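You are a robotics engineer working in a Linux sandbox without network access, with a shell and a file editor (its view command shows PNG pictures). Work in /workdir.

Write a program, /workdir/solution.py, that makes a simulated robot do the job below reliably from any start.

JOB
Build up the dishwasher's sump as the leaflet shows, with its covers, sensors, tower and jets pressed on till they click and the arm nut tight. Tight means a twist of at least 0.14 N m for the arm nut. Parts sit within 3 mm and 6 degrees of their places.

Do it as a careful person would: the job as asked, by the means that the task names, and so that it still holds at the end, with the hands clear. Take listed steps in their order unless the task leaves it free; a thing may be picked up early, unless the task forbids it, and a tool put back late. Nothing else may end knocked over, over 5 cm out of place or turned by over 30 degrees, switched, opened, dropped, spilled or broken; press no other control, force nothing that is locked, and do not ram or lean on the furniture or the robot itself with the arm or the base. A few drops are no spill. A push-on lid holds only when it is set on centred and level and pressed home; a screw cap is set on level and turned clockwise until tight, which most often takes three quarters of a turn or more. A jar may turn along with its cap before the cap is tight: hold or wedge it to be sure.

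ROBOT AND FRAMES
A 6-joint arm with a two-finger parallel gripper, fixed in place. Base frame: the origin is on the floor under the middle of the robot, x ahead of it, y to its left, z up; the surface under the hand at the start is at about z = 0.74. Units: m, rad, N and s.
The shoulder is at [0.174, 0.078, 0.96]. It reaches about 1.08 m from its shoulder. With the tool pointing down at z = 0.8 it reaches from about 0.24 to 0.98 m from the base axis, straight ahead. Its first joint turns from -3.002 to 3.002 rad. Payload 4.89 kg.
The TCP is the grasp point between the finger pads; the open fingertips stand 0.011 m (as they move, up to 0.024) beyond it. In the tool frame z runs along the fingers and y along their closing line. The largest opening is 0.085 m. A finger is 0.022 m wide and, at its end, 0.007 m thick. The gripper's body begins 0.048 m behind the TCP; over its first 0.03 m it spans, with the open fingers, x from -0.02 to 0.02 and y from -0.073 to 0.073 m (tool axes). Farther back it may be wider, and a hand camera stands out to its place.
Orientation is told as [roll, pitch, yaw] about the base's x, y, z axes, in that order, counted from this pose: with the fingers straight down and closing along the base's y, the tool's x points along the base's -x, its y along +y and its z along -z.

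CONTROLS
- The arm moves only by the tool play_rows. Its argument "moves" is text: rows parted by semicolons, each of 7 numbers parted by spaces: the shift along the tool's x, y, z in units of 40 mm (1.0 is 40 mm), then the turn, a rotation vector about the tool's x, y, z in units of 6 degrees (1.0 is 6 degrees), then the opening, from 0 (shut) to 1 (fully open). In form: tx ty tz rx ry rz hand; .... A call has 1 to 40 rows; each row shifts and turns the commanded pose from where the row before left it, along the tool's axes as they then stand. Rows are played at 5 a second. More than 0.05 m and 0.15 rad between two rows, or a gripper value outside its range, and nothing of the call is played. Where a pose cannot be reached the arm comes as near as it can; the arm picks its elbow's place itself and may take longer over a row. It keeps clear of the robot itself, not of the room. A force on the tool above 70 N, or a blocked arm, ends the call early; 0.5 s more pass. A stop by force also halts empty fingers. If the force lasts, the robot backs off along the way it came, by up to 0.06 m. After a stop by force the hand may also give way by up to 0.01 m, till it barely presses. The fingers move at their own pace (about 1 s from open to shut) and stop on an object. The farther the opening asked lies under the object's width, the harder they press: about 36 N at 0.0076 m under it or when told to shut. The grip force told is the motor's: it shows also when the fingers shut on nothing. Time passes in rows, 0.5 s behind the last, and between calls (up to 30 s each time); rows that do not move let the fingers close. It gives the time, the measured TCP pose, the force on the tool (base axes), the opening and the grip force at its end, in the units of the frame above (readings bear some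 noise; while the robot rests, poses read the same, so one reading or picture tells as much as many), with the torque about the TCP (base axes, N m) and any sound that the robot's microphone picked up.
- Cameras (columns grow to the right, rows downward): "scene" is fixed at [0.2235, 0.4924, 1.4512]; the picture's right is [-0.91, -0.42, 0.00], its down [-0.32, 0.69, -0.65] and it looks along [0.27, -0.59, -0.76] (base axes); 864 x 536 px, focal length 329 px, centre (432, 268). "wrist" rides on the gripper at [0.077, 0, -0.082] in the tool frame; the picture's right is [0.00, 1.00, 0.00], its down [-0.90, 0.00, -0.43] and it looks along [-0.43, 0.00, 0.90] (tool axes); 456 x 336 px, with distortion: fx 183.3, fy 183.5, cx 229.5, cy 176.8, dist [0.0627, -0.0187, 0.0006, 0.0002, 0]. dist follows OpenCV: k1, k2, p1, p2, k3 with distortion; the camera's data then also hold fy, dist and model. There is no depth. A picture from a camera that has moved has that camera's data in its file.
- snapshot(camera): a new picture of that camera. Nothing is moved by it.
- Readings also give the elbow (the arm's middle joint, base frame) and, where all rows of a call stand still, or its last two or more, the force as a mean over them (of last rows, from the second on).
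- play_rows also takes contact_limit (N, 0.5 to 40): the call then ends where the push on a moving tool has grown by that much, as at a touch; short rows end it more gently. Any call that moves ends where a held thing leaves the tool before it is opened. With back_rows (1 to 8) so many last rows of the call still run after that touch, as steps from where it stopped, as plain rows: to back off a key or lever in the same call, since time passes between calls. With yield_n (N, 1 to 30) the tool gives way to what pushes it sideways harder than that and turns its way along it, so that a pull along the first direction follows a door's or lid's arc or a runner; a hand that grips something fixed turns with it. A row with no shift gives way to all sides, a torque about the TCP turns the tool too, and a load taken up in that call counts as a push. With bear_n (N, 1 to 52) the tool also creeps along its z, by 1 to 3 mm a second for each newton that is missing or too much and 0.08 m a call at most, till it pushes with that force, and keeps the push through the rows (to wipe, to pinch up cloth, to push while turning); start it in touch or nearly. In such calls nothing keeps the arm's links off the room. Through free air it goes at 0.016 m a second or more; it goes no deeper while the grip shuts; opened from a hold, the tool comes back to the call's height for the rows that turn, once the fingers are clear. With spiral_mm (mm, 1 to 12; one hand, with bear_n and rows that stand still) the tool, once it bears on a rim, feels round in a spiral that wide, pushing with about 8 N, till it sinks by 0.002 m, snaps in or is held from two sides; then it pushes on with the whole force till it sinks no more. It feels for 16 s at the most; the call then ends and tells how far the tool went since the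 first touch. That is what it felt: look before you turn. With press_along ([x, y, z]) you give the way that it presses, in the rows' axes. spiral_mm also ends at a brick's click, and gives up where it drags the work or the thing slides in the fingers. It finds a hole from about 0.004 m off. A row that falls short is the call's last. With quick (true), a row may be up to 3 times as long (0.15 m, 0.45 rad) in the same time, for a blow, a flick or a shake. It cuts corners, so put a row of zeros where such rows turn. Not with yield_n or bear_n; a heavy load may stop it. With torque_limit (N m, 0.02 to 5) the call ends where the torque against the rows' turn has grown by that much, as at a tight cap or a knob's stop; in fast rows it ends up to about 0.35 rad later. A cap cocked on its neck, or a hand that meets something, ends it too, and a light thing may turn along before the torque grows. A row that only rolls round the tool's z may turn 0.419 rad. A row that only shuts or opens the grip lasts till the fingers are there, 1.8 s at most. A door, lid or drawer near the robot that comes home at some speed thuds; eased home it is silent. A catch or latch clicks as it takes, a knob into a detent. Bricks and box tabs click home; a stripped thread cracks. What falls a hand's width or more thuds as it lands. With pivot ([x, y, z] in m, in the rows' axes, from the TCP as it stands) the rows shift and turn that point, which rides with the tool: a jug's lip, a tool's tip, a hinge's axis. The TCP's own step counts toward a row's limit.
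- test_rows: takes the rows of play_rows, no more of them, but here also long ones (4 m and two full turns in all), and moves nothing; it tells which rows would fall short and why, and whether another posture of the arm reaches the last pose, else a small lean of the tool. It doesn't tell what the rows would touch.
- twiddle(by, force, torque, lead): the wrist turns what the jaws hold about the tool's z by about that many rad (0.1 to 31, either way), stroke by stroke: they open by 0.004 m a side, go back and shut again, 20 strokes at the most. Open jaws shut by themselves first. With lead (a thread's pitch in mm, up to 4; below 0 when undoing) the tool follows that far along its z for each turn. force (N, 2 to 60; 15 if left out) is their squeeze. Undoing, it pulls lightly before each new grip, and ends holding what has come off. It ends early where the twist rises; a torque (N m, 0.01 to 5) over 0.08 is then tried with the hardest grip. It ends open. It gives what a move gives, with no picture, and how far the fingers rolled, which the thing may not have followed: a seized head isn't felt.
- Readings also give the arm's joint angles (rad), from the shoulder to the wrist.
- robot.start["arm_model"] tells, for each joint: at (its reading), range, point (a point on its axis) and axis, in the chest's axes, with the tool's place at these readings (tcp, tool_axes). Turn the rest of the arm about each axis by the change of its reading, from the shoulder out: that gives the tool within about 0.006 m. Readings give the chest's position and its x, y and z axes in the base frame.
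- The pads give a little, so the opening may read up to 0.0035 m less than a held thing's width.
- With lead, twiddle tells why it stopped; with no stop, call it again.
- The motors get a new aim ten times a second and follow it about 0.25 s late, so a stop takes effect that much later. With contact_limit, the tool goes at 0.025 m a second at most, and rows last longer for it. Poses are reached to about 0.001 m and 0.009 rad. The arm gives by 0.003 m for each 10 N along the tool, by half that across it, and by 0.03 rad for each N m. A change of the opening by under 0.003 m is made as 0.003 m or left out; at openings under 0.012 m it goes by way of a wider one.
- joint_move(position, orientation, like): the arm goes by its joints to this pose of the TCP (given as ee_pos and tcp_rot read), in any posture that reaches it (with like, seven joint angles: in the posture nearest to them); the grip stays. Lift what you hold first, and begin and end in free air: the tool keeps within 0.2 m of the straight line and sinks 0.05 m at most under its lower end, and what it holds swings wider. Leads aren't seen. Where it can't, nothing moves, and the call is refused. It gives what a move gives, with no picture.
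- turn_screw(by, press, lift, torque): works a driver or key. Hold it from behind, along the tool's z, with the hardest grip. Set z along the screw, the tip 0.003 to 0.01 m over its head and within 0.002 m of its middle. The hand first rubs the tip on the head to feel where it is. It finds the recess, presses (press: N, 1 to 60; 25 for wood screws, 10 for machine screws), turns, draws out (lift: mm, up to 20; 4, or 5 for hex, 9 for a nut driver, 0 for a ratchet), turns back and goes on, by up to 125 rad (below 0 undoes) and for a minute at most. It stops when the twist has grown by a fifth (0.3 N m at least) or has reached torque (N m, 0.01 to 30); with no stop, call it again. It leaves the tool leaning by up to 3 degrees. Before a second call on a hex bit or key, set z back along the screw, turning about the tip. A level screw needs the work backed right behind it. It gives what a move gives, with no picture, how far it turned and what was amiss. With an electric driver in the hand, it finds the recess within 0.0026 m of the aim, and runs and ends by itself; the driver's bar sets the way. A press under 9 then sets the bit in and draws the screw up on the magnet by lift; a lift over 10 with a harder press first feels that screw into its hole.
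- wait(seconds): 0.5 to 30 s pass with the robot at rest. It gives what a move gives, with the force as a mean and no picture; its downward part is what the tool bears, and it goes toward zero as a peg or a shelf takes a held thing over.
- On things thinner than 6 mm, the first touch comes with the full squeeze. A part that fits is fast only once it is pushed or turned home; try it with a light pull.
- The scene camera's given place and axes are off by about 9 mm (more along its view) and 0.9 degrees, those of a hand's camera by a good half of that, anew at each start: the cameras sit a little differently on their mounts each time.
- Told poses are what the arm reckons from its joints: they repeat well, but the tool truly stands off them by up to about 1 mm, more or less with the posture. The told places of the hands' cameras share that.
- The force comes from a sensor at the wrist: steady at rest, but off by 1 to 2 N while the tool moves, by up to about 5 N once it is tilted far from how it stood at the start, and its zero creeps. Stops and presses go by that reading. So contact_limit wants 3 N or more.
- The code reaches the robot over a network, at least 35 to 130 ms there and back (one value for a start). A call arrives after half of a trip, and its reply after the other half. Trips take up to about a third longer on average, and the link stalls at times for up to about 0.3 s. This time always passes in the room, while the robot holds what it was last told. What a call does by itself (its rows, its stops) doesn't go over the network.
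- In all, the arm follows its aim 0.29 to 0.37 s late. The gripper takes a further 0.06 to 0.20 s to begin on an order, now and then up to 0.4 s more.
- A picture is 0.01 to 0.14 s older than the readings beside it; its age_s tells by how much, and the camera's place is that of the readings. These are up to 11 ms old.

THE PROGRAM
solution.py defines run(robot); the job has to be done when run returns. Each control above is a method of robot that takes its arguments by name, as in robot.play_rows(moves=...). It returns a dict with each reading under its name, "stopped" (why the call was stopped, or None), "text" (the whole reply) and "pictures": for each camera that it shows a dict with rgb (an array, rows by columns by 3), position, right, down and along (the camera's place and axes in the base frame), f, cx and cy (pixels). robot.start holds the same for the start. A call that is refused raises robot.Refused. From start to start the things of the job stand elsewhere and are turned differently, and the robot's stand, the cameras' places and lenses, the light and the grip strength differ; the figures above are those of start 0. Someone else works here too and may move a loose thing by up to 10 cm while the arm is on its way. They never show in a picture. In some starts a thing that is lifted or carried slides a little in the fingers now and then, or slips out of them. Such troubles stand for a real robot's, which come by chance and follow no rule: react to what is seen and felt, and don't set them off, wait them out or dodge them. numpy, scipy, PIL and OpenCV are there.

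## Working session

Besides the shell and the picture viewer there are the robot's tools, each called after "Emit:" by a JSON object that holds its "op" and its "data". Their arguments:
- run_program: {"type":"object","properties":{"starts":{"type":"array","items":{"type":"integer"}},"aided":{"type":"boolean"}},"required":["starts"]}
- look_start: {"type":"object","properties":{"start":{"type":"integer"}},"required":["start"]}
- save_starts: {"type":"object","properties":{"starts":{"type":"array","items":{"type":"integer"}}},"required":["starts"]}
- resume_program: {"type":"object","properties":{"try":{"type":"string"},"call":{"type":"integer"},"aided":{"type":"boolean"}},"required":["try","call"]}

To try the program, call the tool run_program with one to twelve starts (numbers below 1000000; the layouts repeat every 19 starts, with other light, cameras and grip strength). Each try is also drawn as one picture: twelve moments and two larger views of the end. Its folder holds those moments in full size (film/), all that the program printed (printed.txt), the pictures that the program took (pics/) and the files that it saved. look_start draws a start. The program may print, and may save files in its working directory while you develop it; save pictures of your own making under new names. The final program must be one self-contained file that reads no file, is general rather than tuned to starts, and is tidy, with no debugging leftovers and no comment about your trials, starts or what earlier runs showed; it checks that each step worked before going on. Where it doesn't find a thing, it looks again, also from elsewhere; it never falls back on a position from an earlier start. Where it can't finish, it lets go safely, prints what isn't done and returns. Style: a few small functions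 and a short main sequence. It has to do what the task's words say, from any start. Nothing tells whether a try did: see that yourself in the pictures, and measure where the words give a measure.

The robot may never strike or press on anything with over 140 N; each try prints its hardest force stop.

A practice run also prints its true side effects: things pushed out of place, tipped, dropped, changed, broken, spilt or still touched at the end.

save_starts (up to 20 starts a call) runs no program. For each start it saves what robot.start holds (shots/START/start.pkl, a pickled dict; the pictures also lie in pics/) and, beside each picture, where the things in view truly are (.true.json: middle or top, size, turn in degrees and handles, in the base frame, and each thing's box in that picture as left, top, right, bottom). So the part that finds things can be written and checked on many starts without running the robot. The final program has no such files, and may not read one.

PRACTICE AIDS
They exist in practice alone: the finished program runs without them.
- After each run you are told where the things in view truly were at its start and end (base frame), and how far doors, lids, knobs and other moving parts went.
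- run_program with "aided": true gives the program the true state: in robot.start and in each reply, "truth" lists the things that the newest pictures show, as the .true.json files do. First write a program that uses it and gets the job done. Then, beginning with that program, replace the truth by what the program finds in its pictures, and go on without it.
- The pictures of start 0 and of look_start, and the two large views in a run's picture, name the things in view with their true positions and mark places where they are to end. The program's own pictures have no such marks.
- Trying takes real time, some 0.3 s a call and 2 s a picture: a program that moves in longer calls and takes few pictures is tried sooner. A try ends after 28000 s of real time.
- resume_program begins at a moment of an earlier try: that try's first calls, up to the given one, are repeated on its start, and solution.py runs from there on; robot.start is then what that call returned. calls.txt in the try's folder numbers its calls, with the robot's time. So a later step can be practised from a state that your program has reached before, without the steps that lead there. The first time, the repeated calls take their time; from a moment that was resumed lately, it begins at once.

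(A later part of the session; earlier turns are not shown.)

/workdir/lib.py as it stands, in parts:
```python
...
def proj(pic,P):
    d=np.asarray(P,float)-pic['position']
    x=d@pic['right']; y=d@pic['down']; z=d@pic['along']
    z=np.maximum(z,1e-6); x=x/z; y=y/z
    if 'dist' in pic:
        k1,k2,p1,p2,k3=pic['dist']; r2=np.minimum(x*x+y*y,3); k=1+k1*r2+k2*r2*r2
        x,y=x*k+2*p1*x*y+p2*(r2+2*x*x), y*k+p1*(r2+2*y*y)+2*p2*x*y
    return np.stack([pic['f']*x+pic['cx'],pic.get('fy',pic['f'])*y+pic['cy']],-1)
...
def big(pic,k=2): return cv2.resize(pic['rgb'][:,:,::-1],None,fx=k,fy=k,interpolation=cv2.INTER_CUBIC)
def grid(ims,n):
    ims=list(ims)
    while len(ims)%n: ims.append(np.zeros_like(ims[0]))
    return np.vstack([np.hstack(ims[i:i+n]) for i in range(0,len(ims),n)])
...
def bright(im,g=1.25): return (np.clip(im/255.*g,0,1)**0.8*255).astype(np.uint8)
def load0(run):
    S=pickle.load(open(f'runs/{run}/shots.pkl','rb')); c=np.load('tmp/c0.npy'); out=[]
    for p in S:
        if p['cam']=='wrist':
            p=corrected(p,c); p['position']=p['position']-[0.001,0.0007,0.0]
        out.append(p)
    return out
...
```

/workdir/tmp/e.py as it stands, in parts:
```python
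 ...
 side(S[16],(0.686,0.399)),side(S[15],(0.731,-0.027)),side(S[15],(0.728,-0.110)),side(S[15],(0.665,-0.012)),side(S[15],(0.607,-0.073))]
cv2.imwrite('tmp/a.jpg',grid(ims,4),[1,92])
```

View /workdir/start0/pics/000_scene.png

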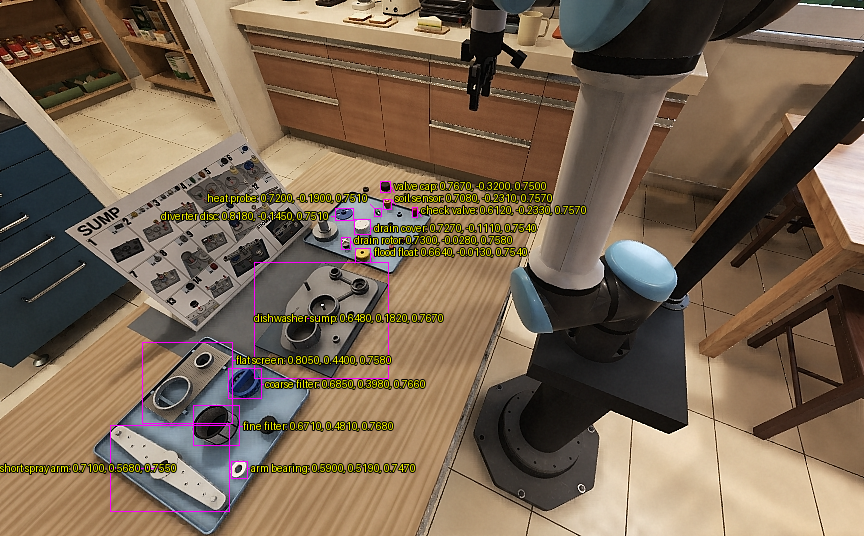

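```bash
cd /workdir; cat > tmp/a.py <<'E'
import sys; sys.path.insert(0,'.')
from lib import *
for s in (1,6,7,9):
    S=pickle.load(open(f'runs/008_start{s}/shots.pkl','rb'))
    print(s,[(p['name'],np.round(p['p'],2).tolist()) for p in S])
    cv2.imwrite(f'tmp/s{s}.jpg',grid([big(p,1.3) for p in S if p['cam']=='wrist'],3))
E
python tmp/a.py; cat runs/008_start1/solution.py | sed -n '/^def run/,$p'
```

```text
1 [('overview', [0.62, 0.22, 1.1]), ('large', [0.76, 0.55, 0.95]), ('large', [0.77, 0.55, 0.95]), ('sump', [0.74, 0.26, 0.88]), ('sump', [0.76, 0.28, 0.87]), ('sump', [0.74, 0.3, 0.87]), ('small', [0.8, 0.0, 0.91]), ('small', [0.86, -0.12, 0.91]), ('heat probe', [0.79, -0.07, 0.81]), ('float stop', [0.85, -0.2, 0.81])]
6 [('overview', [0.62, 0.22, 1.1]), ('large', [0.74, 0.6, 0.93]), ('large', [0.75, 0.58, 0.93]), ('sump', [0.67, 0.26, 0.87]), ('sump', [0.69, 0.28, 0.88]), ('sump', [0.67, 0.3, 0.87]), ('small', [0.75, -0.0, 0.91]), ('small', [0.81, -0.12, 0.91]), ('heat probe', [0.82, -0.24, 0.81]), ('float stop', [0.67, -0.05, 0.81])]
7 [('overview', [0.62, 0.22, 1.1]), ('large', [0.75, 0.54, 0.91]), ('large', [0.81, 0.44, 0.91]), ('sump', [0.65, 0.18, 0.87]), ('sump', [0.68, 0.2, 0.87]), ('sump', [0.65, 0.22, 0.87]), ('small', [0.75, -0.1, 0.91]), ('small', [0.81, -0.22, 0.91]), ('heat probe', [0.73, -0.15, 0.81]), ('float stop', [0.72, -0.2, 0.81])]
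9 [('overview', [0.62, 0.22, 1.1]), ('large', [0.79, 0.53, 0.91]), ('large', [0.84, 0.47, 0.91]), ('sump', [0.75, 0.16, 0.88]), ('sump', [0.77, 0.18, 0.87]), ('sump', [0.75, 0.2, 0.87]), ('small', [0.8, -0.1, 0.91]), ('small', [0.86, -0.22, 0.91]), ('heat probe', [0.72, -0.23, 0.81]), ('float stop', [0.71, -0.19, 0.81])]
def run(robot):
    a = Arm(robot); t0=time.time(); print('t0',t0)
    a.go([0.62,0.22,1.10],yawR(0)); pic=a.snap('overview')
    T={t['name']:np.array(t['centre']) for t in pic['truth']}
    s=T['dishwasher sump']; o=T['diverter disc']-[0.818,-0.145,0.751]
    for p,yaw in (([0.70,0.54,0.91],0),([0.76,0.44,0.91],0)): a.go(o+p,yawR(yaw)); a.snap('large')
    for d,yaw in (([0.0,-0.02],-75),([0.02,0],0),([0.0,0.02],75)): a.go(np.r_[s[:2]+d,0.875],yawR(yaw)); a.snap('sump')
    for p,yaw in (([0.70,-0.10,0.91],0),([0.76,-0.22,0.91],0)): a.go(o+p,yawR(yaw)); pic=a.snap('small')
    T.update({t['name']:np.array(t['centre']) for t in pic['truth']})
    for n in ('heat probe','float stop'):
        if n in T: a.go(T[n]+[0,0,0.11],hand=0.4); a.go(T[n]+[0,0,0.06],hand=0.4); a.snap(n)
    a.save(); print('wall',time.time()-t0,time.time())
```

View /workdir/tmp/s1.jpg

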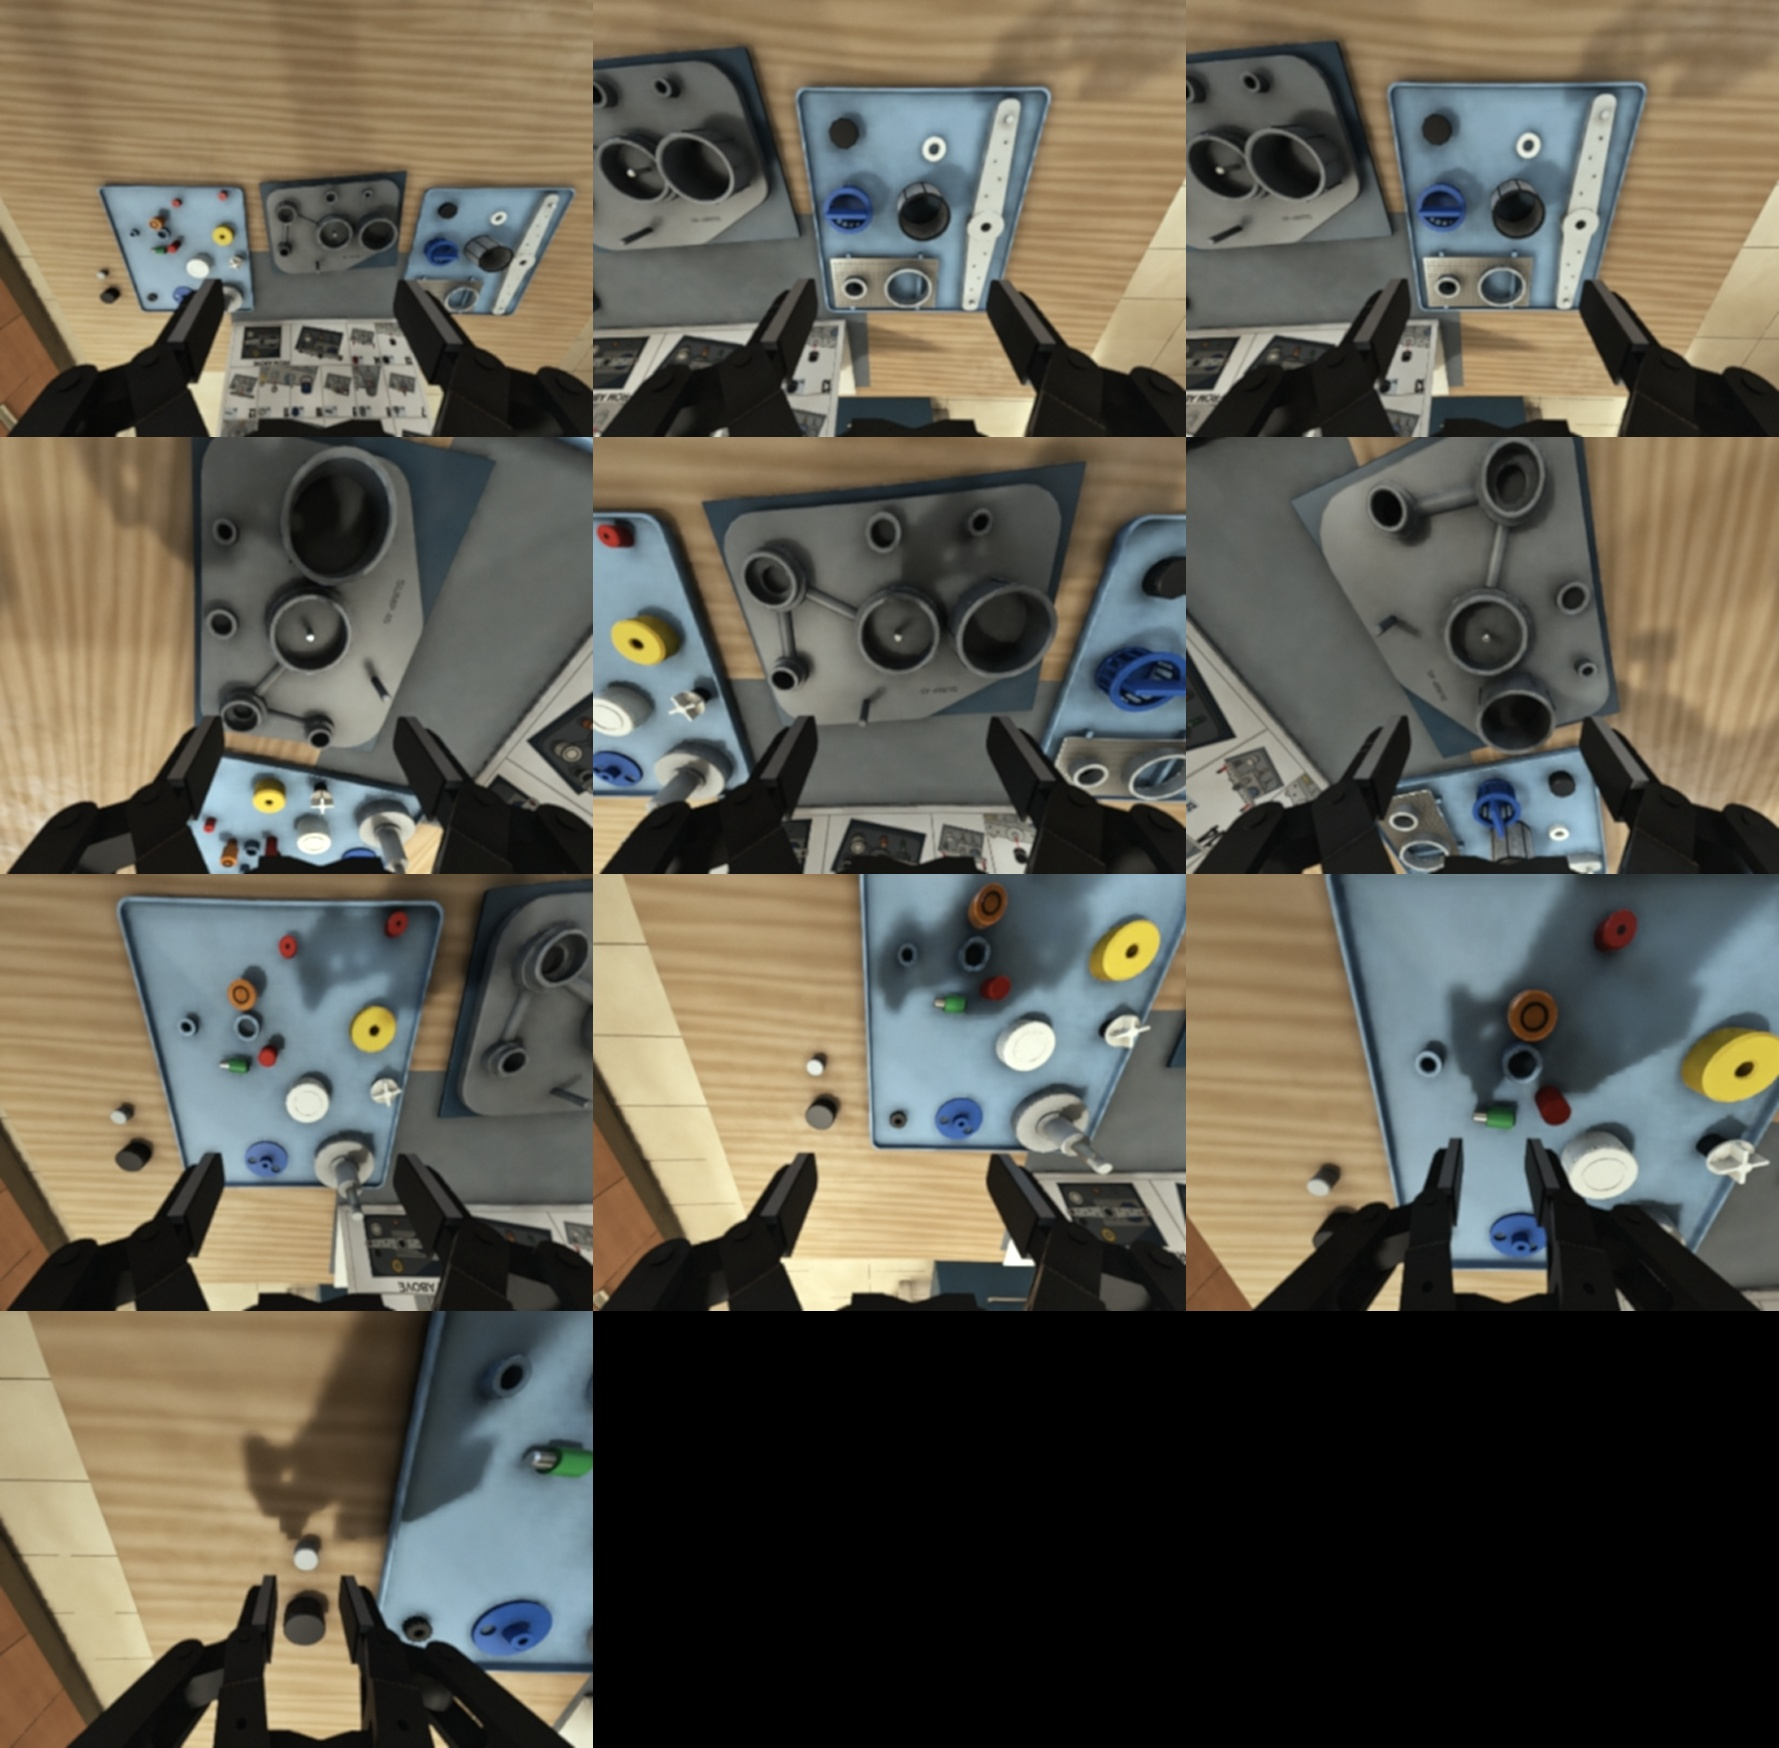

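```bash
cd /workdir; cat > tmp/a.py <<'E'
import sys; sys.path.insert(0,'.')
from lib import *
import json,glob
np.set_printoptions(suppress=True,precision=3,linewidth=200)
for s in range(19):
    st=pickle.load(open(f'shots/{s}/start.pkl','rb'))
    T={}
    for f in glob.glob(f'shots/{s}/pics/*.true.json'):
        j=json.load(open(f))
        for t in (j if isinstance(j,list) else j['things']): T[t['name']]=t
    am=st['arm_model']
    print(s,st['chest position'],np.array(am['joints'][0]['point']) if 'joints' in am else list(am),[ (n[:9],np.round(T[n].get('centre'),2)[:2].tolist()) for n in ('short spray arm','flat screen','spray tower','dishwasher sump','valve cap') if n in T])
print(st['arm_model']); print({k:v for k,v in st.items() if k not in('pictures','arm_model')})
E
python tmp/a.py; cat runs/008_start1/calls.txt | cut -c1-250 | head -12; cat runs/008_start1/printed.txt | head -30 | cut -c1-300
```

```text
0 [-0.0, 0.0003, 0.9599] ['at', 'range', 'point', 'axis', 'slides', 'tcp', 'tool_axes'] [('short spr', [0.71, 0.57]), ('flat scre', [0.8, 0.44]), ('dishwashe', [0.65, 0.18]), ('valve cap', [0.77, -0.32])]
1 [-0.0001, 0.0001, 0.96] ['at', 'range', 'point', 'axis', 'slides', 'tcp', 'tool_axes'] [('short spr', [0.81, 0.67]), ('flat scre', [0.9, 0.54]), ('dishwashe', [0.74, 0.28]), ('valve cap', [0.91, -0.2])]
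2 [0.0001, 0.0001, 0.9603] ['at', 'range', 'point', 'axis', 'slides', 'tcp', 'tool_axes'] [('short spr', [0.7, 0.57]), ('flat scre', [0.8, 0.44]), ('dishwashe', [0.66, 0.19]), ('valve cap', [0.68, -0.2])]
3 [0.0001, 0.0001, 0.9599] ['at', 'range', 'point', 'axis', 'slides', 'tcp', 'tool_axes'] [('short spr', [0.76, 0.62]), ('flat scre', [0.86, 0.49]), ('dishwashe', [0.7, 0.24]), ('valve cap', [0.81, -0.29])]
4 [-0.0, -0.0001, 0.96] ['at', 'range', 'point', 'axis', 'slides', 'tcp', 'tool_axes'] [('short spr', [0.71, 0.77]), ('flat scre', [0.8, 0.64]), ('dishwashe', [0.63, 0.38]), ('valve cap', [0.7, -0.1])]
5 [0.0, 0.0002, 0.9599] ['at', 'range', 'point', 'axis', 'slides', 'tcp', 'tool_axes'] [('short spr', [0.71, 0.67]), ('flat scre', [0.8, 0.54]), ('dishwashe', [0.67, 0.27]), ('valve cap', [0.72, -0.2])]
6 [0.0003, 0.0, 0.96] ['at', 'range', 'point', 'axis', 'slides', 'tcp', 'tool_axes'] [('short spr', [0.76, 0.67]), ('flat scre', [0.86, 0.54]), ('dishwashe', [0.67, 0.28]), ('valve cap', [0.75, -0.11])]
7 [0.0001, -0.0, 0.9599] ['at', 'range', 'point', 'axis', 'slides', 'tcp', 'tool_axes'] [('short spr', [0.76, 0.57]), ('flat scre', [0.86, 0.44]), ('spray tow', [0.86, -0.05]), ('dishwashe', [0.66, 0.2]), ('valve cap', [0.67, -0.28])]
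8 [0.0001, -0.0001, 0.9601] ['at', 'range', 'point', 'axis', 'slides', 'tcp', 'tool_axes'] [('short spr', [0.76, 0.57]), ('flat scre', [0.86, 0.44]), ('dishwashe', [0.68, 0.18]), ('valve cap', [0.7, -0.28])]
9 [0.0001, 0.0, 0.96] ['at', 'range', 'point', 'axis', 'slides', 'tcp', 'tool_axes'] [('short spr', [0.8, 0.57]), ('flat scre', [0.9, 0.44]), ('dishwashe', [0.75, 0.18]), ('valve cap', [0.79, -0.32])]
10 [-0.0, 0.0, 0.96] ['at', 'range', 'point', 'axis', 'slides', 'tcp', 'tool_axes'] [('short spr', [0.71, 0.72]), ('flat scre', [0.8, 0.59]), ('dishwashe', [0.67, 0.33]), ('valve cap', [0.63, -0.19])]
11 [0.0001, -0.0001, 0.9599] ['at', 'range', 'point', 'axis', 'slides', 'tcp', 'tool_axes'] [('short spr', [0.76, 0.72]), ('flat scre', [0.86, 0.59]), ('dishwashe', [0.68, 0.34]), ('valve cap', [0.66, -0.01])]
12 [0.0001, -0.0, 0.9601] ['at', 'range', 'point', 'axis', 'slides', 'tcp', 'tool_axes'] [('short spr', [0.71, 0.72]), ('flat scre', [0.8, 0.59]), ('dishwashe', [0.66, 0.33]), ('valve cap', [0.68, -0.19])]
13 [0.0002, -0.0, 0.96] ['at', 'range', 'point', 'axis', 'slides', 'tcp', 'tool_axes'] [('short spr', [0.71, 0.67]), ('flat scre', [0.8, 0.54]), ('dishwashe', [0.65, 0.28]), ('valve cap', [0.64, -0.23])]
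14 [-0.0001, -0.0001, 0.9601] ['at', 'range', 'point', 'axis', 'slides', 'tcp', 'tool_axes'] [('short spr', [0.71, 0.62]), ('flat scre', [0.8, 0.49]), ('dishwashe', [0.64, 0.23]), ('valve cap', [0.71, -0.13])]
15 [-0.0, -0.0, 0.9599] ['at', 'range', 'point', 'axis', 'slides', 'tcp', 'tool_axes'] [('short spr', [0.76, 0.67]), ('flat scre', [0.86, 0.54]), ('dishwashe', [0.67, 0.29]), ('valve cap', [0.75, -0.24])]
16 [-0.0003, -0.0, 0.9601] ['at', 'range', 'point', 'axis', 'slides', 'tcp', 'tool_axes'] [('short spr', [0.76, 0.72]), ('flat scre', [0.86, 0.59]), ('dishwashe', [0.72, 0.34]), ('valve cap', [0.68, -0.12])]
17 [0.0001, -0.0, 0.9601] ['at', 'range', 'point', 'axis', 'slides', 'tcp', 'tool_axes'] [('short spr', [0.71, 0.67]), ('flat scre', [0.8, 0.54]), ('dishwashe', [0.64, 0.28]), ('valve cap', [0.67, -0.24])]
18 [0.0001, 0.0, 0.96] ['at', 'range', 'point', 'axis', 'slides', 'tcp', 'tool_axes'] [('short spr', [0.76, 0.72]), ('flat scre', [0.86, 0.59]), ('dishwashe', [0.7, 0.34]), ('valve cap', [0.75, -0.05])]
{'at': [-0.36216, 0.06946, 0.0, 1.88042, 1.95075, 1.57132, -0.3639], 'range': [[-2.96706, 2.96706], [-1.65806, 1.95477], [0.0, 0.0], [0.03491, 2.86234], [-1.15192, 4.76475], [-2.96706, 2.96706], [-3.05433, 3.05433]], 'point': [[0.06, 0.0, 0.0], [0.1089, 0.1291, 0.0], [0.1089, 0.1291, 0.0], [0.09, -0.0039, 0.424], [0.4306, -0.1329, 0.2789], [0.4756, -0.0141, 0.2789], [0.5692, -0.0496, 0.179]], 'axis': [[0.0, 0.0, 1.0], [0.3543, 0.9352, 0.0], [0.0, 0.0, 0.0], [0.3543, 0.9352, 0.0], [-0.3543, -0.9352, 0.0], [-0.9352, 0.3543, -0.0008], [0.0006, -0.0007, -1.0]], 'slides': [False, False, False, False, False, False, False], 'tcp': [0.5692, -0.0497, 0.0369], 'tool_axes': [[-1.0, -0.0018, -0.0006], [-0.0018, 1.0, -0.0007], [0.0006, -0.0007, -1.0]]}
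{'stopped': None, 'text': 'clock: 0.0\nee_pos: [0.5694, -0.0496, 0.9969]\ntcp_rot: [0.0, 0.0, 0.002]\nforce: [0.0, 0.0, 0.0]\nwrist_torque: [0.0, 0.0, 0.0]\nfinger_gap: 0.0851\ngripper_force: 0.0\njoint angles: [-0.361, 0.07, 0.0, 1.88, 1.951, 1.571, -0.365]\nelbow: [0.0902, -0.0039, 1.3838]\nchest position: [0.0001, 0.0, 0.96]\nchest axes: [[1.0, 0.0, 0.0], [0.0, 1.0, 0.0], [0.0, 0.0, 1.0]]', 'clock': 0.0, 'ee_pos': [0.5694, -0.0496, 0.9969], 'tcp_rot': [0.0, 0.0, 0.002], 'force': [0.0, 0.0, 0.0], 'wrist_torque': [0.0, 0.0, 0.0], 'finger_gap': 0.0851, 'gripper_force': 0.0, 'joint angles': [-0.361, 0.07, 0.0, 1.88, 1.951, 1.571, -0.365], 'elbow': [0.0902, -0.0039, 1.3838], 'chest position': [0.0001, 0.0, 0.96], 'chest axes': [[1.0, 0.0, 0.0], [0.0, 1.0, 0.0], [0.0, 0.0, 1.0]]}
1 2.1 s play_rows
2 2.2 s snapshot
3 5.0 s play_rows
4 5.1 s snapshot
5 6.0 s play_rows
6 6.1 s snapshot
7 8.9 s play_rows
8 9.1 s snapshot
9 11.8 s play_rows
10 11.9 s snapshot
11 14.7 s play_rows
12 14.8 s snapshot
t0 1798476713.0457091
wall 70.74721550941467 1798476783.7929258
```

```bash
cd /workdir; cat > tmp/a.py <<'E'
import sys; sys.path.insert(0,'.')
from lib import *
ims=[]
for run in ('005_start0','006_start0'):
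    for p in load0(run):
        if p['name'].endswith(' pre'):
            n=p['name'][:-4]; t=[t for t in p['truth'] if t['name']==n]
            if not t: print('no',n); continue
            t=t[0]; c=proj(p,np.array(t['centre'])); h=int(max(22,min(70,0.75*183*max(t['size'])/np.linalg.norm(p['position']-t['centre']))))
            im=cv2.getRectSubPix(np.ascontiguousarray(p['rgb'][:,:,::-1]),(2*h,2*h),tuple(c)); im=bright(cv2.resize(im,(400,400),interpolation=cv2.INTER_CUBIC),1.1)
            cv2.putText(im,f"{n} {t['yaw']:.0f}",(3,15),0,0.55,(0,255,255)); ims.append(im); print(n,t['size'],t['yaw'])
cv2.imwrite('tmp/a.jpg',grid(ims,4))
E
python tmp/a.py
```

```text
flood float [0.04, 0.04, 0.02] 49.0
drain rotor [0.027, 0.027, 0.028] -90.0
check valve [0.018, 0.018, 0.027] 25.0
float stop [0.017, 0.017, 0.014] 151.0
drain cover [0.045, 0.045, 0.021] 169.0
valve cap [0.032, 0.032, 0.02] -39.0
soil sensor [0.023, 0.023, 0.027] -3.0
diverter gear [0.019, 0.019, 0.009] 13.0
diverter disc [0.055, 0.055, 0.014] -90.0
spray tower [0.073, 0.073, 0.088] -90.0
fine filter [0.058, 0.058, 0.049] -109.0
flat screen [0.15, 0.086, 0.013] -90.0
coarse filter [0.058, 0.058, 0.044] -90.0
arm bearing [0.026, 0.026, 0.006] 93.0
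short spray arm [0.28, 0.044, 0.022] 0.0
arm nut [0.03, 0.03, 0.015] -90.0
```

View /workdir/tmp/a.jpg

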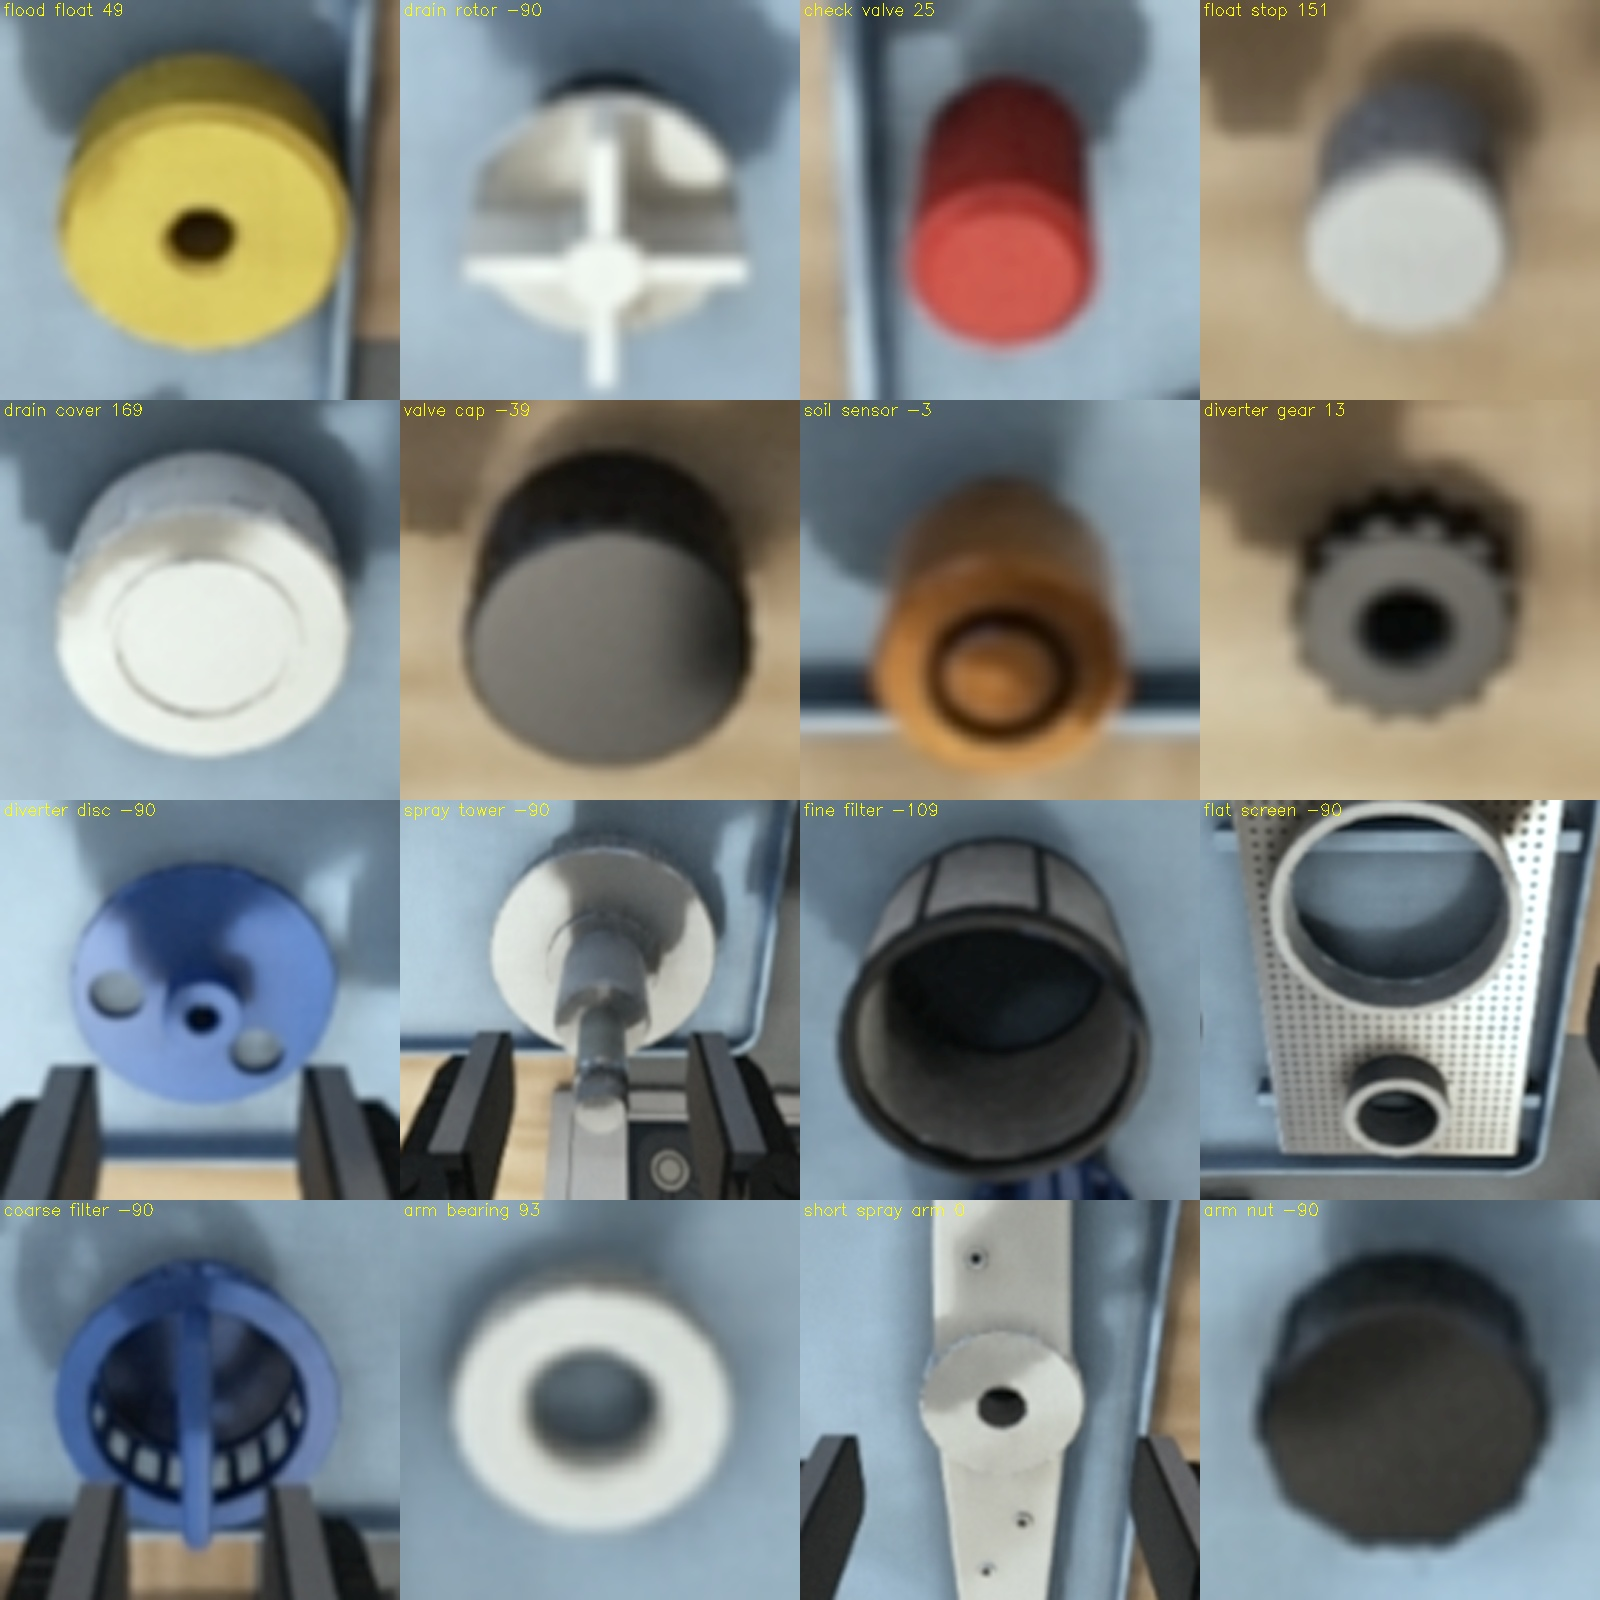

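```bash
cd /workdir; cat > tmp/a.py <<'E'
import sys; sys.path.insert(0,'.')
from lib import *
import json,glob,collections
np.set_printoptions(suppress=True,precision=3,linewidth=200)
D=collections.defaultdict(list)
for s in range(19):
    T={}
    for f in glob.glob(f'shots/{s}/pics/*.true.json'):
        j=json.load(open(f))
        for t in (j if isinstance(j,list) else j['things']): T[t['name']]=t
    for n,t in T.items(): D[n].append((s,round(np.hypot(t['centre'][0]-.06,t['centre'][1]),2),round(t.get('yaw',999))))
for n in D: print(n,len(D[n]),'rmax',sorted([d[1] for d in D[n]])[-4:],'yaw',[d[2] for d in D[n]])
S=pickle.load(open('runs/008_start1/shots.pkl','rb'))
for t in S[0]['truth']: print(t)
E
python tmp/a.py | sed 's/np.float64//g' | cut -c1-330
```

```text
dishwasher sump 19 rmax [(0.71), (0.72), (0.74), (0.74)] yaw [-87, -85, -95, -86, -93, -86, 12, 168, -94, 91, -90, -98, -87, -90, -99, -89, -90, -86, -83]
check valve 19 rmax [(0.78), (0.82), (0.83), (0.85)] yaw [26, -139, -75, 163, -119, 13, -90, 171, -81, 5, 5, -105, -131, -171, 85, -82, 68, 92, 87]
drain rotor 19 rmax [(0.72), (0.73), (0.76), (0.78)] yaw [-90, 19, -90, -90, -90, -90, -90, -90, -31, 114, -90, -109, 97, -90, -90, 10, -17, -61, 155]
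flood float 19 rmax [(0.66), (0.67), (0.67), (0.7)] yaw [49, -90, -90, 58, 102, -90, 175, -90, -90, -174, 114, 33, -90, 92, 42, -90, 81, -90, -90]
diverter gear 19 rmax [(0.84), (0.84), (0.87), (0.89)] yaw [13, -90, -90, -90, -90, 170, -90, -90, -90, -90, -90, -90, -90, -90, -90, -90, -90, -90, -90]
diverter disc 19 rmax [(0.82), (0.82), (0.86), (0.87)] yaw [-90, -90, -90, -90, -90, -90, -90, -90, -90, -90, -90, -90, -90, -90, -90, -90, -90, -90, -90]
fine filter 19 rmax [(0.91), (0.93), (0.93), (0.93)] yaw [-109, -90, -89, -90, -90, -90, -90, -91, -90, -90, -123, -90, -90, -106, 128, -90, 84, 11, -90]
flat screen 19 rmax [(0.99), (0.99), (0.99), (1.0)] yaw [-90, -90, -89, -90, -90, -90, -90, -90, -90, -90, -90, -90, -90, -90, -90, -90, -90, -90, -90]
coarse filter 19 rmax [(0.87), (0.87), (0.88), (0.88)] yaw [-90, -90, -112, 91, -90, -90, -90, -90, 80, -90, -90, -90, -90, -90, -90, -90, -90, -90, -6]
arm bearing 18 rmax [(0.86), (0.87), (0.87), (0.89)] yaw [93, 76, -105, 106, 9, -90, -46, -62, -11, -90, -36, -68, -43, -29, -90, 64, -90, -90]
short spray arm 19 rmax [(1.0), (1.0), (1.0), (1.01)] yaw [0, 0, 1, 0, 0, 0, 0, 0, 0, 0, 0, 0, 0, 0, 0, 0, 0, 0, 0]
valve cap 19 rmax [(0.78), (0.79), (0.81), (0.87)] yaw [-39, 49, -106, -33, -30, 85, -40, 29, 78, -132, -137, 39, -96, 148, 135, -146, 27, 35, -120]
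drain cover 19 rmax [(0.73), (0.73), (0.77), (0.78)] yaw [169, -90, -90, -90, -90, 9, -90, -90, -90, -90, 131, -90, 145, -90, 115, -90, 164, -90, -90]
float stop 19 rmax [(0.77), (0.82), (0.84), (0.86)] yaw [151, -148, 168, -32, -177, -56, 81, 109, -21, 84, -109, 138, 107, 159, 106, 131, 1, 38, 25]
soil sensor 19 rmax [(0.75), (0.76), (0.78), (0.9)] yaw [-3, -134, 89, -18, -53, -22, 54, 54, 72, -114, 57, 13, -77, -111, -103, 115, -160, -42, 100]
heat probe 19 rmax [(0.73), (0.74), (0.79), (0.81)] yaw [80, -91, -110, 169, -46, -42, -146, 28, -137, 29, 41, 60, -93, 44, -45, 178, -96, -27, -67]
spray tower 1 rmax [(0.81)] yaw [-90]
{'name': 'dishwasher sump', 'centre': [0.742, 0.284, 0.767], 'size': [0.27, 0.205, 0.055], 'yaw': -85.0, 'tilt': 0, 'foot_top_z': [0.74, 0.795]}
{'name': 'check valve', 'centre': [0.78, -0.035, 0.757], 'size': [0.018, 0.018, 0.027], 'yaw': -139.0, 'tilt': 0, 'foot_top_z': [0.744, 0.771]}
{'name': 'drain rotor', 'centre': [0.816, 0.085, 0.758], 'size': [0.027, 0.027, 0.028], 'yaw': 19.0, 'tilt': 0, 'foot_top_z': [0.744, 0.771]}
{'name': 'flood float', 'centre': [0.755, 0.065, 0.754], 'size': [0.04, 0.04, 0.02], 'yaw': -90.0, 'tilt': 0, 'foot_top_z': [0.744, 0.764]}
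{'name': 'diverter gear', 'centre': [0.918, -0.117, 0.748], 'size': [0.019, 0.019, 0.009], 'yaw': -90.0, 'tilt': 0, 'foot_top_z': [0.744, 0.753]}
{'name': 'diverter disc', 'centre': [0.918, -0.045, 0.751], 'size': [0.055, 0.055, 0.014], 'yaw': -90.0, 'tilt': 0, 'foot_top_z': [0.744, 0.758]}
{'name': 'fine filter', 'centre': [0.785, 0.585, 0.768], 'size': [0.058, 0.058, 0.049], 'yaw': -90.0, 'tilt': 0, 'foot_top_z': [0.744, 0.793]}
{'name': 'flat screen', 'centre': [0.905, 0.54, 0.758], 'size': [0.15, 0.086, 0.013], 'yaw': -90.0, 'tilt': 0, 'foot_top_z': [0.752, 0.765]}
{'name': 'coarse filter', 'centre': [0.785, 0.498, 0.766], 'size': [0.058, 0.058, 0.044], 'yaw': -90.0, 'tilt': 0, 'foot_top_z': [0.744, 0.788]}
{'name': 'arm bearing', 'centre': [0.718, 0.597, 0.747], 'size': [0.026, 0.026, 0.006], 'yaw': 76.0, 'tilt': 0, 'foot_top_z': [0.744, 0.75]}
{'name': 'short spray arm', 'centre': [0.81, 0.668, 0.755], 'size': [0.28, 0.044, 0.022], 'yaw': 0.0, 'tilt': 0, 'foot_top_z': [0.744, 0.766]}
{'name': 'valve cap', 'centre': [0.91, -0.205, 0.75], 'size': [0.032, 0.032, 0.02], 'yaw': 49.0, 'tilt': 0, 'foot_top_z': [0.74, 0.76]}
{'name': 'drain cover', 'centre': [0.83, 0.005, 0.754], 'size': [0.045, 0.045, 0.021], 'yaw': -90.0, 'tilt': 0, 'foot_top_z': [0.744, 0.765]}
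{'name': 'float stop', 'centre': [0.854, -0.205, 0.747], 'size': [0.017, 0.017, 0.014], 'yaw': -148.0, 'tilt': 0, 'foot_top_z': [0.74, 0.754]}
{'name': 'soil sensor', 'centre': [0.726, -0.054, 0.757], 'size': [0.023, 0.023, 0.027], 'yaw': -134.0, 'tilt': 0, 'foot_top_z': [0.744, 0.771]}
{'name': 'heat probe', 'centre': [0.793, -0.072, 0.751], 'size': [0.014, 0.014, 0.028], 'yaw': -91.0, 'tilt': 90, 'foot_top_z': [0.744, 0.758]}
```

```bash
mkdir -p /workdir/src; cd /workdir; cat > src/0_head.py <<'E'
"""Builds up the dishwasher sump with the wrist camera and the force sensor.

Lengths are in mm with z counted from the table top, angles in degrees. A hand pose is
(x, y, z, yaw, lean): the closing line stays level, and a positive lean raises the camera.
"""
from dataclasses import dataclass

import cv2
import numpy as np
from scipy.spatial.transform import Rotation

TABLE = np.array([0.0, 0.0, 740.0])
FULL_GAP = 85.0


class Trouble(Exception):
    """A step did not work out."""


# ---------------------------------------------------------------- frames

def frame(x=0.0, y=0.0, z=0.0, yaw=0.0, pitch=0.0):
    c, s, k, t = np.cos(np.radians(yaw)), np.sin(np.radians(yaw)), np.cos(np.radians(pitch)), np.sin(np.radians(pitch))
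    return np.array([[c * k, -s, c * t, x], [s * k, c, s * t, y], [-t, 0, k, z], [0, 0, 0, 1]])


def hand_frame(pose):
    return frame(*pose) @ np.diag([-1.0, 1.0, -1.0, 1.0])


def pose_of(tool):
    """The hand pose of a tool frame."""
    yaw = np.degrees(np.arctan2(-tool[0, 1], tool[1, 1]))
    return np.array([*tool[:3, 3], yaw, np.degrees(np.arctan2(tool[2, 0], -tool[2, 2]))])


def carry(place, points):
    return points @ place[:3, :3].T + place[:3, 3]


def heading(place):
    return np.degrees(np.arctan2(-place[0, 1], place[1, 1]))


def wrap(angle, period=360.0):
    return (angle + period / 2) % period - period / 2


def raised(pose, z):
    return np.array([pose[0], pose[1], z, pose[3], pose[4]])

E
cat > src/3_arm.py <<'E'

# ---------------------------------------------------------------- arm

def posture(pose):
    """How far the arm is stretched (1 is the most that is used), and its first and last joint."""
    tool = hand_frame(pose)
    along = tool[:3, 2]
    wrist = tool[:3, 3] - 242 * along - (60, 0, 220)
    first = np.arctan2(wrist[1], wrist[0]) - np.arcsin(11 / np.hypot(*wrist[:2]))
    out = np.array([along[2] * -np.cos(first), along[2] * -np.sin(first),
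                    along[0] * np.cos(first) + along[1] * np.sin(first)])
    out /= np.linalg.norm(out)
    last = np.arctan2(out @ tool[:3, 1], -out @ tool[:3, 0])
    return np.linalg.norm(wrist - 100 * out) / 803, np.degrees(first), np.degrees(last)


def reachable(pose):
    stretch, _, last = posture(pose)
    return stretch <= 1 and abs(last) <= 166


class Arm:
    def __init__(self, robot):
        self.robot = robot
        self.opening = FULL_GAP
        self.read(robot.start)

    def read(self, reply):
        self.tool = np.eye(4)
        self.tool[:3, :3] = Rotation.from_euler("xyz", reply["tcp_rot"]).as_matrix() * (-1, 1, -1)
        self.tool[:3, 3] = np.array(reply["ee_pos"]) * 1000 - TABLE
        self.pose = pose_of(self.tool)
        self.gap = reply["finger_gap"] * 1000
        self.push = reply["force"][2]
        self.twist = reply["wrist_torque"][2]
        self.joints = np.degrees(reply["joint angles"])
        self.stopped = reply["stopped"]
        self.clicked = any(word in reply["text"].partition("heard")[2] for word in ("snap", "click"))

    def play(self, rows, **options):
        """Plays rows of (shift in mm, turn in degrees, opening in mm); tells whether all were played."""
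        rows = np.array(rows, float) / (40, 40, 40, 6, 6, 6, FULL_GAP)
        for first in range(0, len(rows), 40):
            moves = ";".join(" ".join(f"{value:.5f}" for value in row) for row in rows[first:first + 40])
            self.read(self.robot.play_rows(moves=moves, **options))
            if self.stopped:
                return False
        return True

    def rows_through(self, poses, step):
        """Rows along straight lines through the poses, turning the way that the last joint allows."""
        rows, tool, start, roll = [], self.tool, self.pose, self.joints[0] - self.joints[-1]
        for pose in poses:
            _, first, last = posture(pose)
            way = pose - start
            way[3] = first - last - roll + wrap(way[3] - (first - last - roll))
            count = int(max(1, np.ceil(np.linalg.norm(way[:3]) / step), np.ceil(np.hypot(*way[3:]) / 8.2)))
            for i in range(1, count + 1):
                between = start + way * i / count
                while i < count and posture(between)[0] > 1.005:
                    between[:2] *= 0.997
                move, tool = np.linalg.inv(tool) @ hand_frame(between), hand_frame(between)
                rows.append([*move[:3, 3], *Rotation.from_matrix(move[:3, :3]).as_rotvec(degrees=True), self.opening])
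            start, roll = pose, first - last
        return rows

    def move(self, *poses, step=42.0, **options):
        return self.play(self.rows_through([np.array(pose, float) for pose in poses], step), **options)

    def grip(self, opening):
        self.opening = float(np.clip(opening, 0, FULL_GAP))
        self.play([[0, 0, 0, 0, 0, 0, self.opening]])

E
cat > src/dev.py <<'E'


_run = run


class _Spy:
    def __init__(s, robot):
        import time
        s.robot, s.start, s.Refused, s.rec, s.t0, s.clock = robot, robot.start, robot.Refused, [('start', {}, robot.start)], time.time(), 0

    def __getattr__(s, name):
        def call(**kw):
            import time, pickle
            r = getattr(s.robot, name)(**kw)
            s.rec.append((name, kw, r))
            s.clock = r.get('clock', s.clock)
            skip = ('clock', 'ee_pos', 'tcp_rot', 'force:', 'wrist_torque', 'finger_gap', 'gripper_force', 'joint', 'elbow', 'chest', 'mean force')
            extra = ' | '.join(l[:110] for l in r['text'].split('\n') if not l.startswith(skip))
            opts = {k: v for k, v in kw.items() if k != 'moves'}
            if 'ee_pos' in r:
                print('   #%d t%.0f w%.0f %s n%d %s p(%.1f %.1f %.1f) y%.0f l%.0f F%s T%.3f g%.1f/%.0f %s' % (len(s.rec) - 1, s.clock, time.time() - s.t0, name[:4], kw.get('moves', '').count(';') + 1, opts or '',
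                      r['ee_pos'][0] * 1e3, r['ee_pos'][1] * 1e3, r['ee_pos'][2] * 1e3 - 740, np.degrees(r['tcp_rot'][2]), np.degrees(r['tcp_rot'][1]), r['force'], r['wrist_torque'][2], r['finger_gap'] * 1e3, r['gripper_force'], extra))
            else:
                print('   #%d %s' % (len(s.rec) - 1, name))
            return r
        return call


def run(robot):
    import sys, pickle, traceback, time
    out = sys.stdout
    sys.stdout = open('log.txt', 'w', buffering=1)
    spy = _Spy(robot)
    try:
        _run(spy)
    except Exception:
        traceback.print_exc(file=sys.stdout)
    finally:
        pickle.dump(spy.rec, open('rec.pkl', 'wb'))
        sys.stdout.close(); sys.stdout = out
        lines = [l for l in open('log.txt') if not l.startswith('  ')]
        print('sim %.0f wall %.0f' % (spy.clock, time.time() - spy.t0), ''.join(lines[-3:])[-400:])
E
cat > tmp/survey.py <<'E'

def view_pose(x, y, yaw, back):
    for lean in range(0, -45, -5):
        pose = np.array([*carry(frame(x, y, 0, yaw, lean), np.array([0, 0, back])), yaw, lean])
        if reachable(pose):
            return pose

def run(robot):
    arm = Arm(robot); T = {}
    def snap():
        r = robot.snapshot(camera='wrist')
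        for t in r['truth']: T[t['name']] = np.array(t['centre']) * 1000 - TABLE
    arm.move((600, 220, 360, 0, -12)); snap()
    o = (T['diverter disc'] - (818, -145, 0))[:2]; s = T['dishwasher sump'][:2]
    for p, yaw in (((720, 520), 35), ((760, 450), 15)):
        arm.move(view_pose(*(o + p), yaw, 175)); snap()
    for d, yaw in (((0, 20), 80), ((20, 0), 0), ((0, -20), -80)):
        arm.move((*(s + d), 135, yaw, 0)); snap()
    for p, yaw in (((730, -250), -25), ((740, -100), 0)):
        arm.move(view_pose(*(o + p), yaw, 170)); snap()
    print('posture', posture(arm.pose), arm.joints)
    for n in ('float stop', 'valve cap', 'diverter gear', 'end jet', 'diverter disc', 'heat probe', 'drain rotor', 'soil sensor', 'spray tower', 'coarse filter', 'arm bearing', 'fine filter', 'short spray arm', 'flat screen'):
        if n not in T: continue
        for yaw, lean in ((0, 0), (170, 10), (170, 20), (170, 30), (170, 40)):
            pose = np.array([*T[n][:2], T[n][2] * 2 + 40, yaw, lean])
            if reachable(raised(pose, 135)): break
        else: continue
        arm.opening = 85 if n in ('fine filter', 'flat screen') else 45
        arm.move(raised(arm.pose, max(135, arm.pose[2])), raised(pose, max(135, pose[2])), pose); snap(); print(n, pose, posture(arm.pose), arm.joints)
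    arm.move(raised(arm.pose, 135))
E
cat src/0_head.py src/3_arm.py tmp/survey.py src/dev.py > solution.py
python - <<'E'
import pickle,numpy as np
exec(open('/workdir/solution.py').read())
for s in range(0,19,3):
    st=pickle.load(open(f'/workdir/shots/{s}/start.pkl','rb'))
    class R: start=st
    a=Arm(R); print(posture(a.pose),a.joints[[0,3,6]], a.pose)
print(posture(np.array([760,550,210,0,0.])), np.round(pose_of(hand_frame([1,2,3,140,-30])),3))
E
```

```text
(np.float64(0.724835545067763), np.float64(-42.69108461932528), np.float64(-42.86297195786453)) [-55.29042723  91.67324722 -55.51961035] [ 4.82300000e+02 -3.74600000e+02  3.28700000e+02  1.71887339e-01
 -0.00000000e+00]
(np.float64(0.7496426953435454), np.float64(34.33885679491155), np.float64(34.33885679491155)) [22.40264979 87.71983843 22.40264979] [546.1 345.4 318.6  -0.   -0. ]
(np.float64(0.6514102961144818), np.float64(-0.4346933989274852), np.float64(-0.43469339892748515)) [-14.72501533 103.01781156 -14.72501533] [560.9   7.2 313.9  -0.   -0. ]
(np.float64(0.7237537984322308), np.float64(35.04207260952635), np.float64(35.04201874036629)) [22.91831181 92.0170219  22.91831181] [ 5.32300000e+02  3.45000000e+02  2.97600000e+02 -0.00000000e+00
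  1.14591559e-01]
(np.float64(0.7126171383435733), np.float64(45.613074862266274), np.float64(45.613074862266274)) [32.77318588 93.6785995  32.77318588] [442.5 406.5 320.8  -0.   -0. ]
(np.float64(0.5986989625262263), np.float64(30.84842364255986), np.float64(30.848602379260317)) [ 13.57909974 110.52355868  13.57909974] [ 4.12400000e+02  2.23000000e+02  3.39900000e+02 -2.29183271e-04
 -1.14591788e-01]
(np.float64(0.6194131288938048), np.float64(-6.792845755558922), np.float64(-6.907437314585087)) [-20.6837764  107.71606548 -20.91295952] [ 5.69400000e+02 -4.96000000e+01  2.56900000e+02  1.14591559e-01
 -0.00000000e+00]
(np.float64(1.0256354224018582), np.float64(37.44923722209805), np.float64(37.449237222098056)) [  1.   2.   3. 140. -30.]
```

```bash
cd /workdir; python - <<'E'
s=open('src/3_arm.py').read()
a=s.index('    first = np.arctan2(wrist[1]'); b=s.index('def reachable')
s=s[:a]+'''    first = np.arctan2(wrist[1], wrist[0]) - np.arcsin(134 / np.hypot(*wrist[:2]))
    side = np.array([-np.sin(first), np.cos(first), 0])
    out = np.array([-along[2] * side[1], along[2] * side[0], along[0] * side[1] - along[1] * side[0]])
    out /= np.linalg.norm(out)
    last = np.arctan2(out @ tool[:3, 1], -out @ tool[:3, 0])
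    return np.linalg.norm(wrist - 100 * out - 134 * side) / 803, np.degrees(first), np.degrees(last)


'''+s[b:]
open('src/3_arm.py','w').write(s)
E
cat src/0_head.py src/3_arm.py tmp/survey.py src/dev.py > solution.py
python - <<'E'
import pickle,numpy as np
exec(open('/workdir/solution.py').read())
for s in range(0,19,3):
    st=pickle.load(open(f'/workdir/shots/{s}/start.pkl','rb'))
    class R: start=st
    a=Arm(R); print(np.round(posture(a.pose),2),a.joints[[0,3,6]].round(2), np.hypot(425+392*np.cos(np.radians(a.joints[3])),392*np.sin(np.radians(a.joints[3])))/803)
print(posture(np.array([760,550,210,0,0.])))
E
```

```text
[  0.71 -55.31 -55.48] [-55.29  91.67 -55.52] 0.7094662887254746
[ 0.73 22.41 22.41] [22.4  87.72 22.4 ] 0.7341594184512249
[  0.63 -14.69 -14.69] [-14.73 103.02 -14.73] 0.6340605861475163
[ 0.71 22.88 22.88] [22.92 92.02 22.92] 0.7072789930773035
[ 0.7  32.85 32.85] [32.77 93.68 32.77] 0.6966183190153653
[ 0.58 13.6  13.6 ] [ 13.58 110.52  13.58] 0.5807453113054246
[  0.6  -20.74 -20.85] [-20.68 107.72 -20.91] 0.6009877781109259
(np.float64(1.0135116888067877), np.float64(29.49994405682179), np.float64(29.49994405682179))
```

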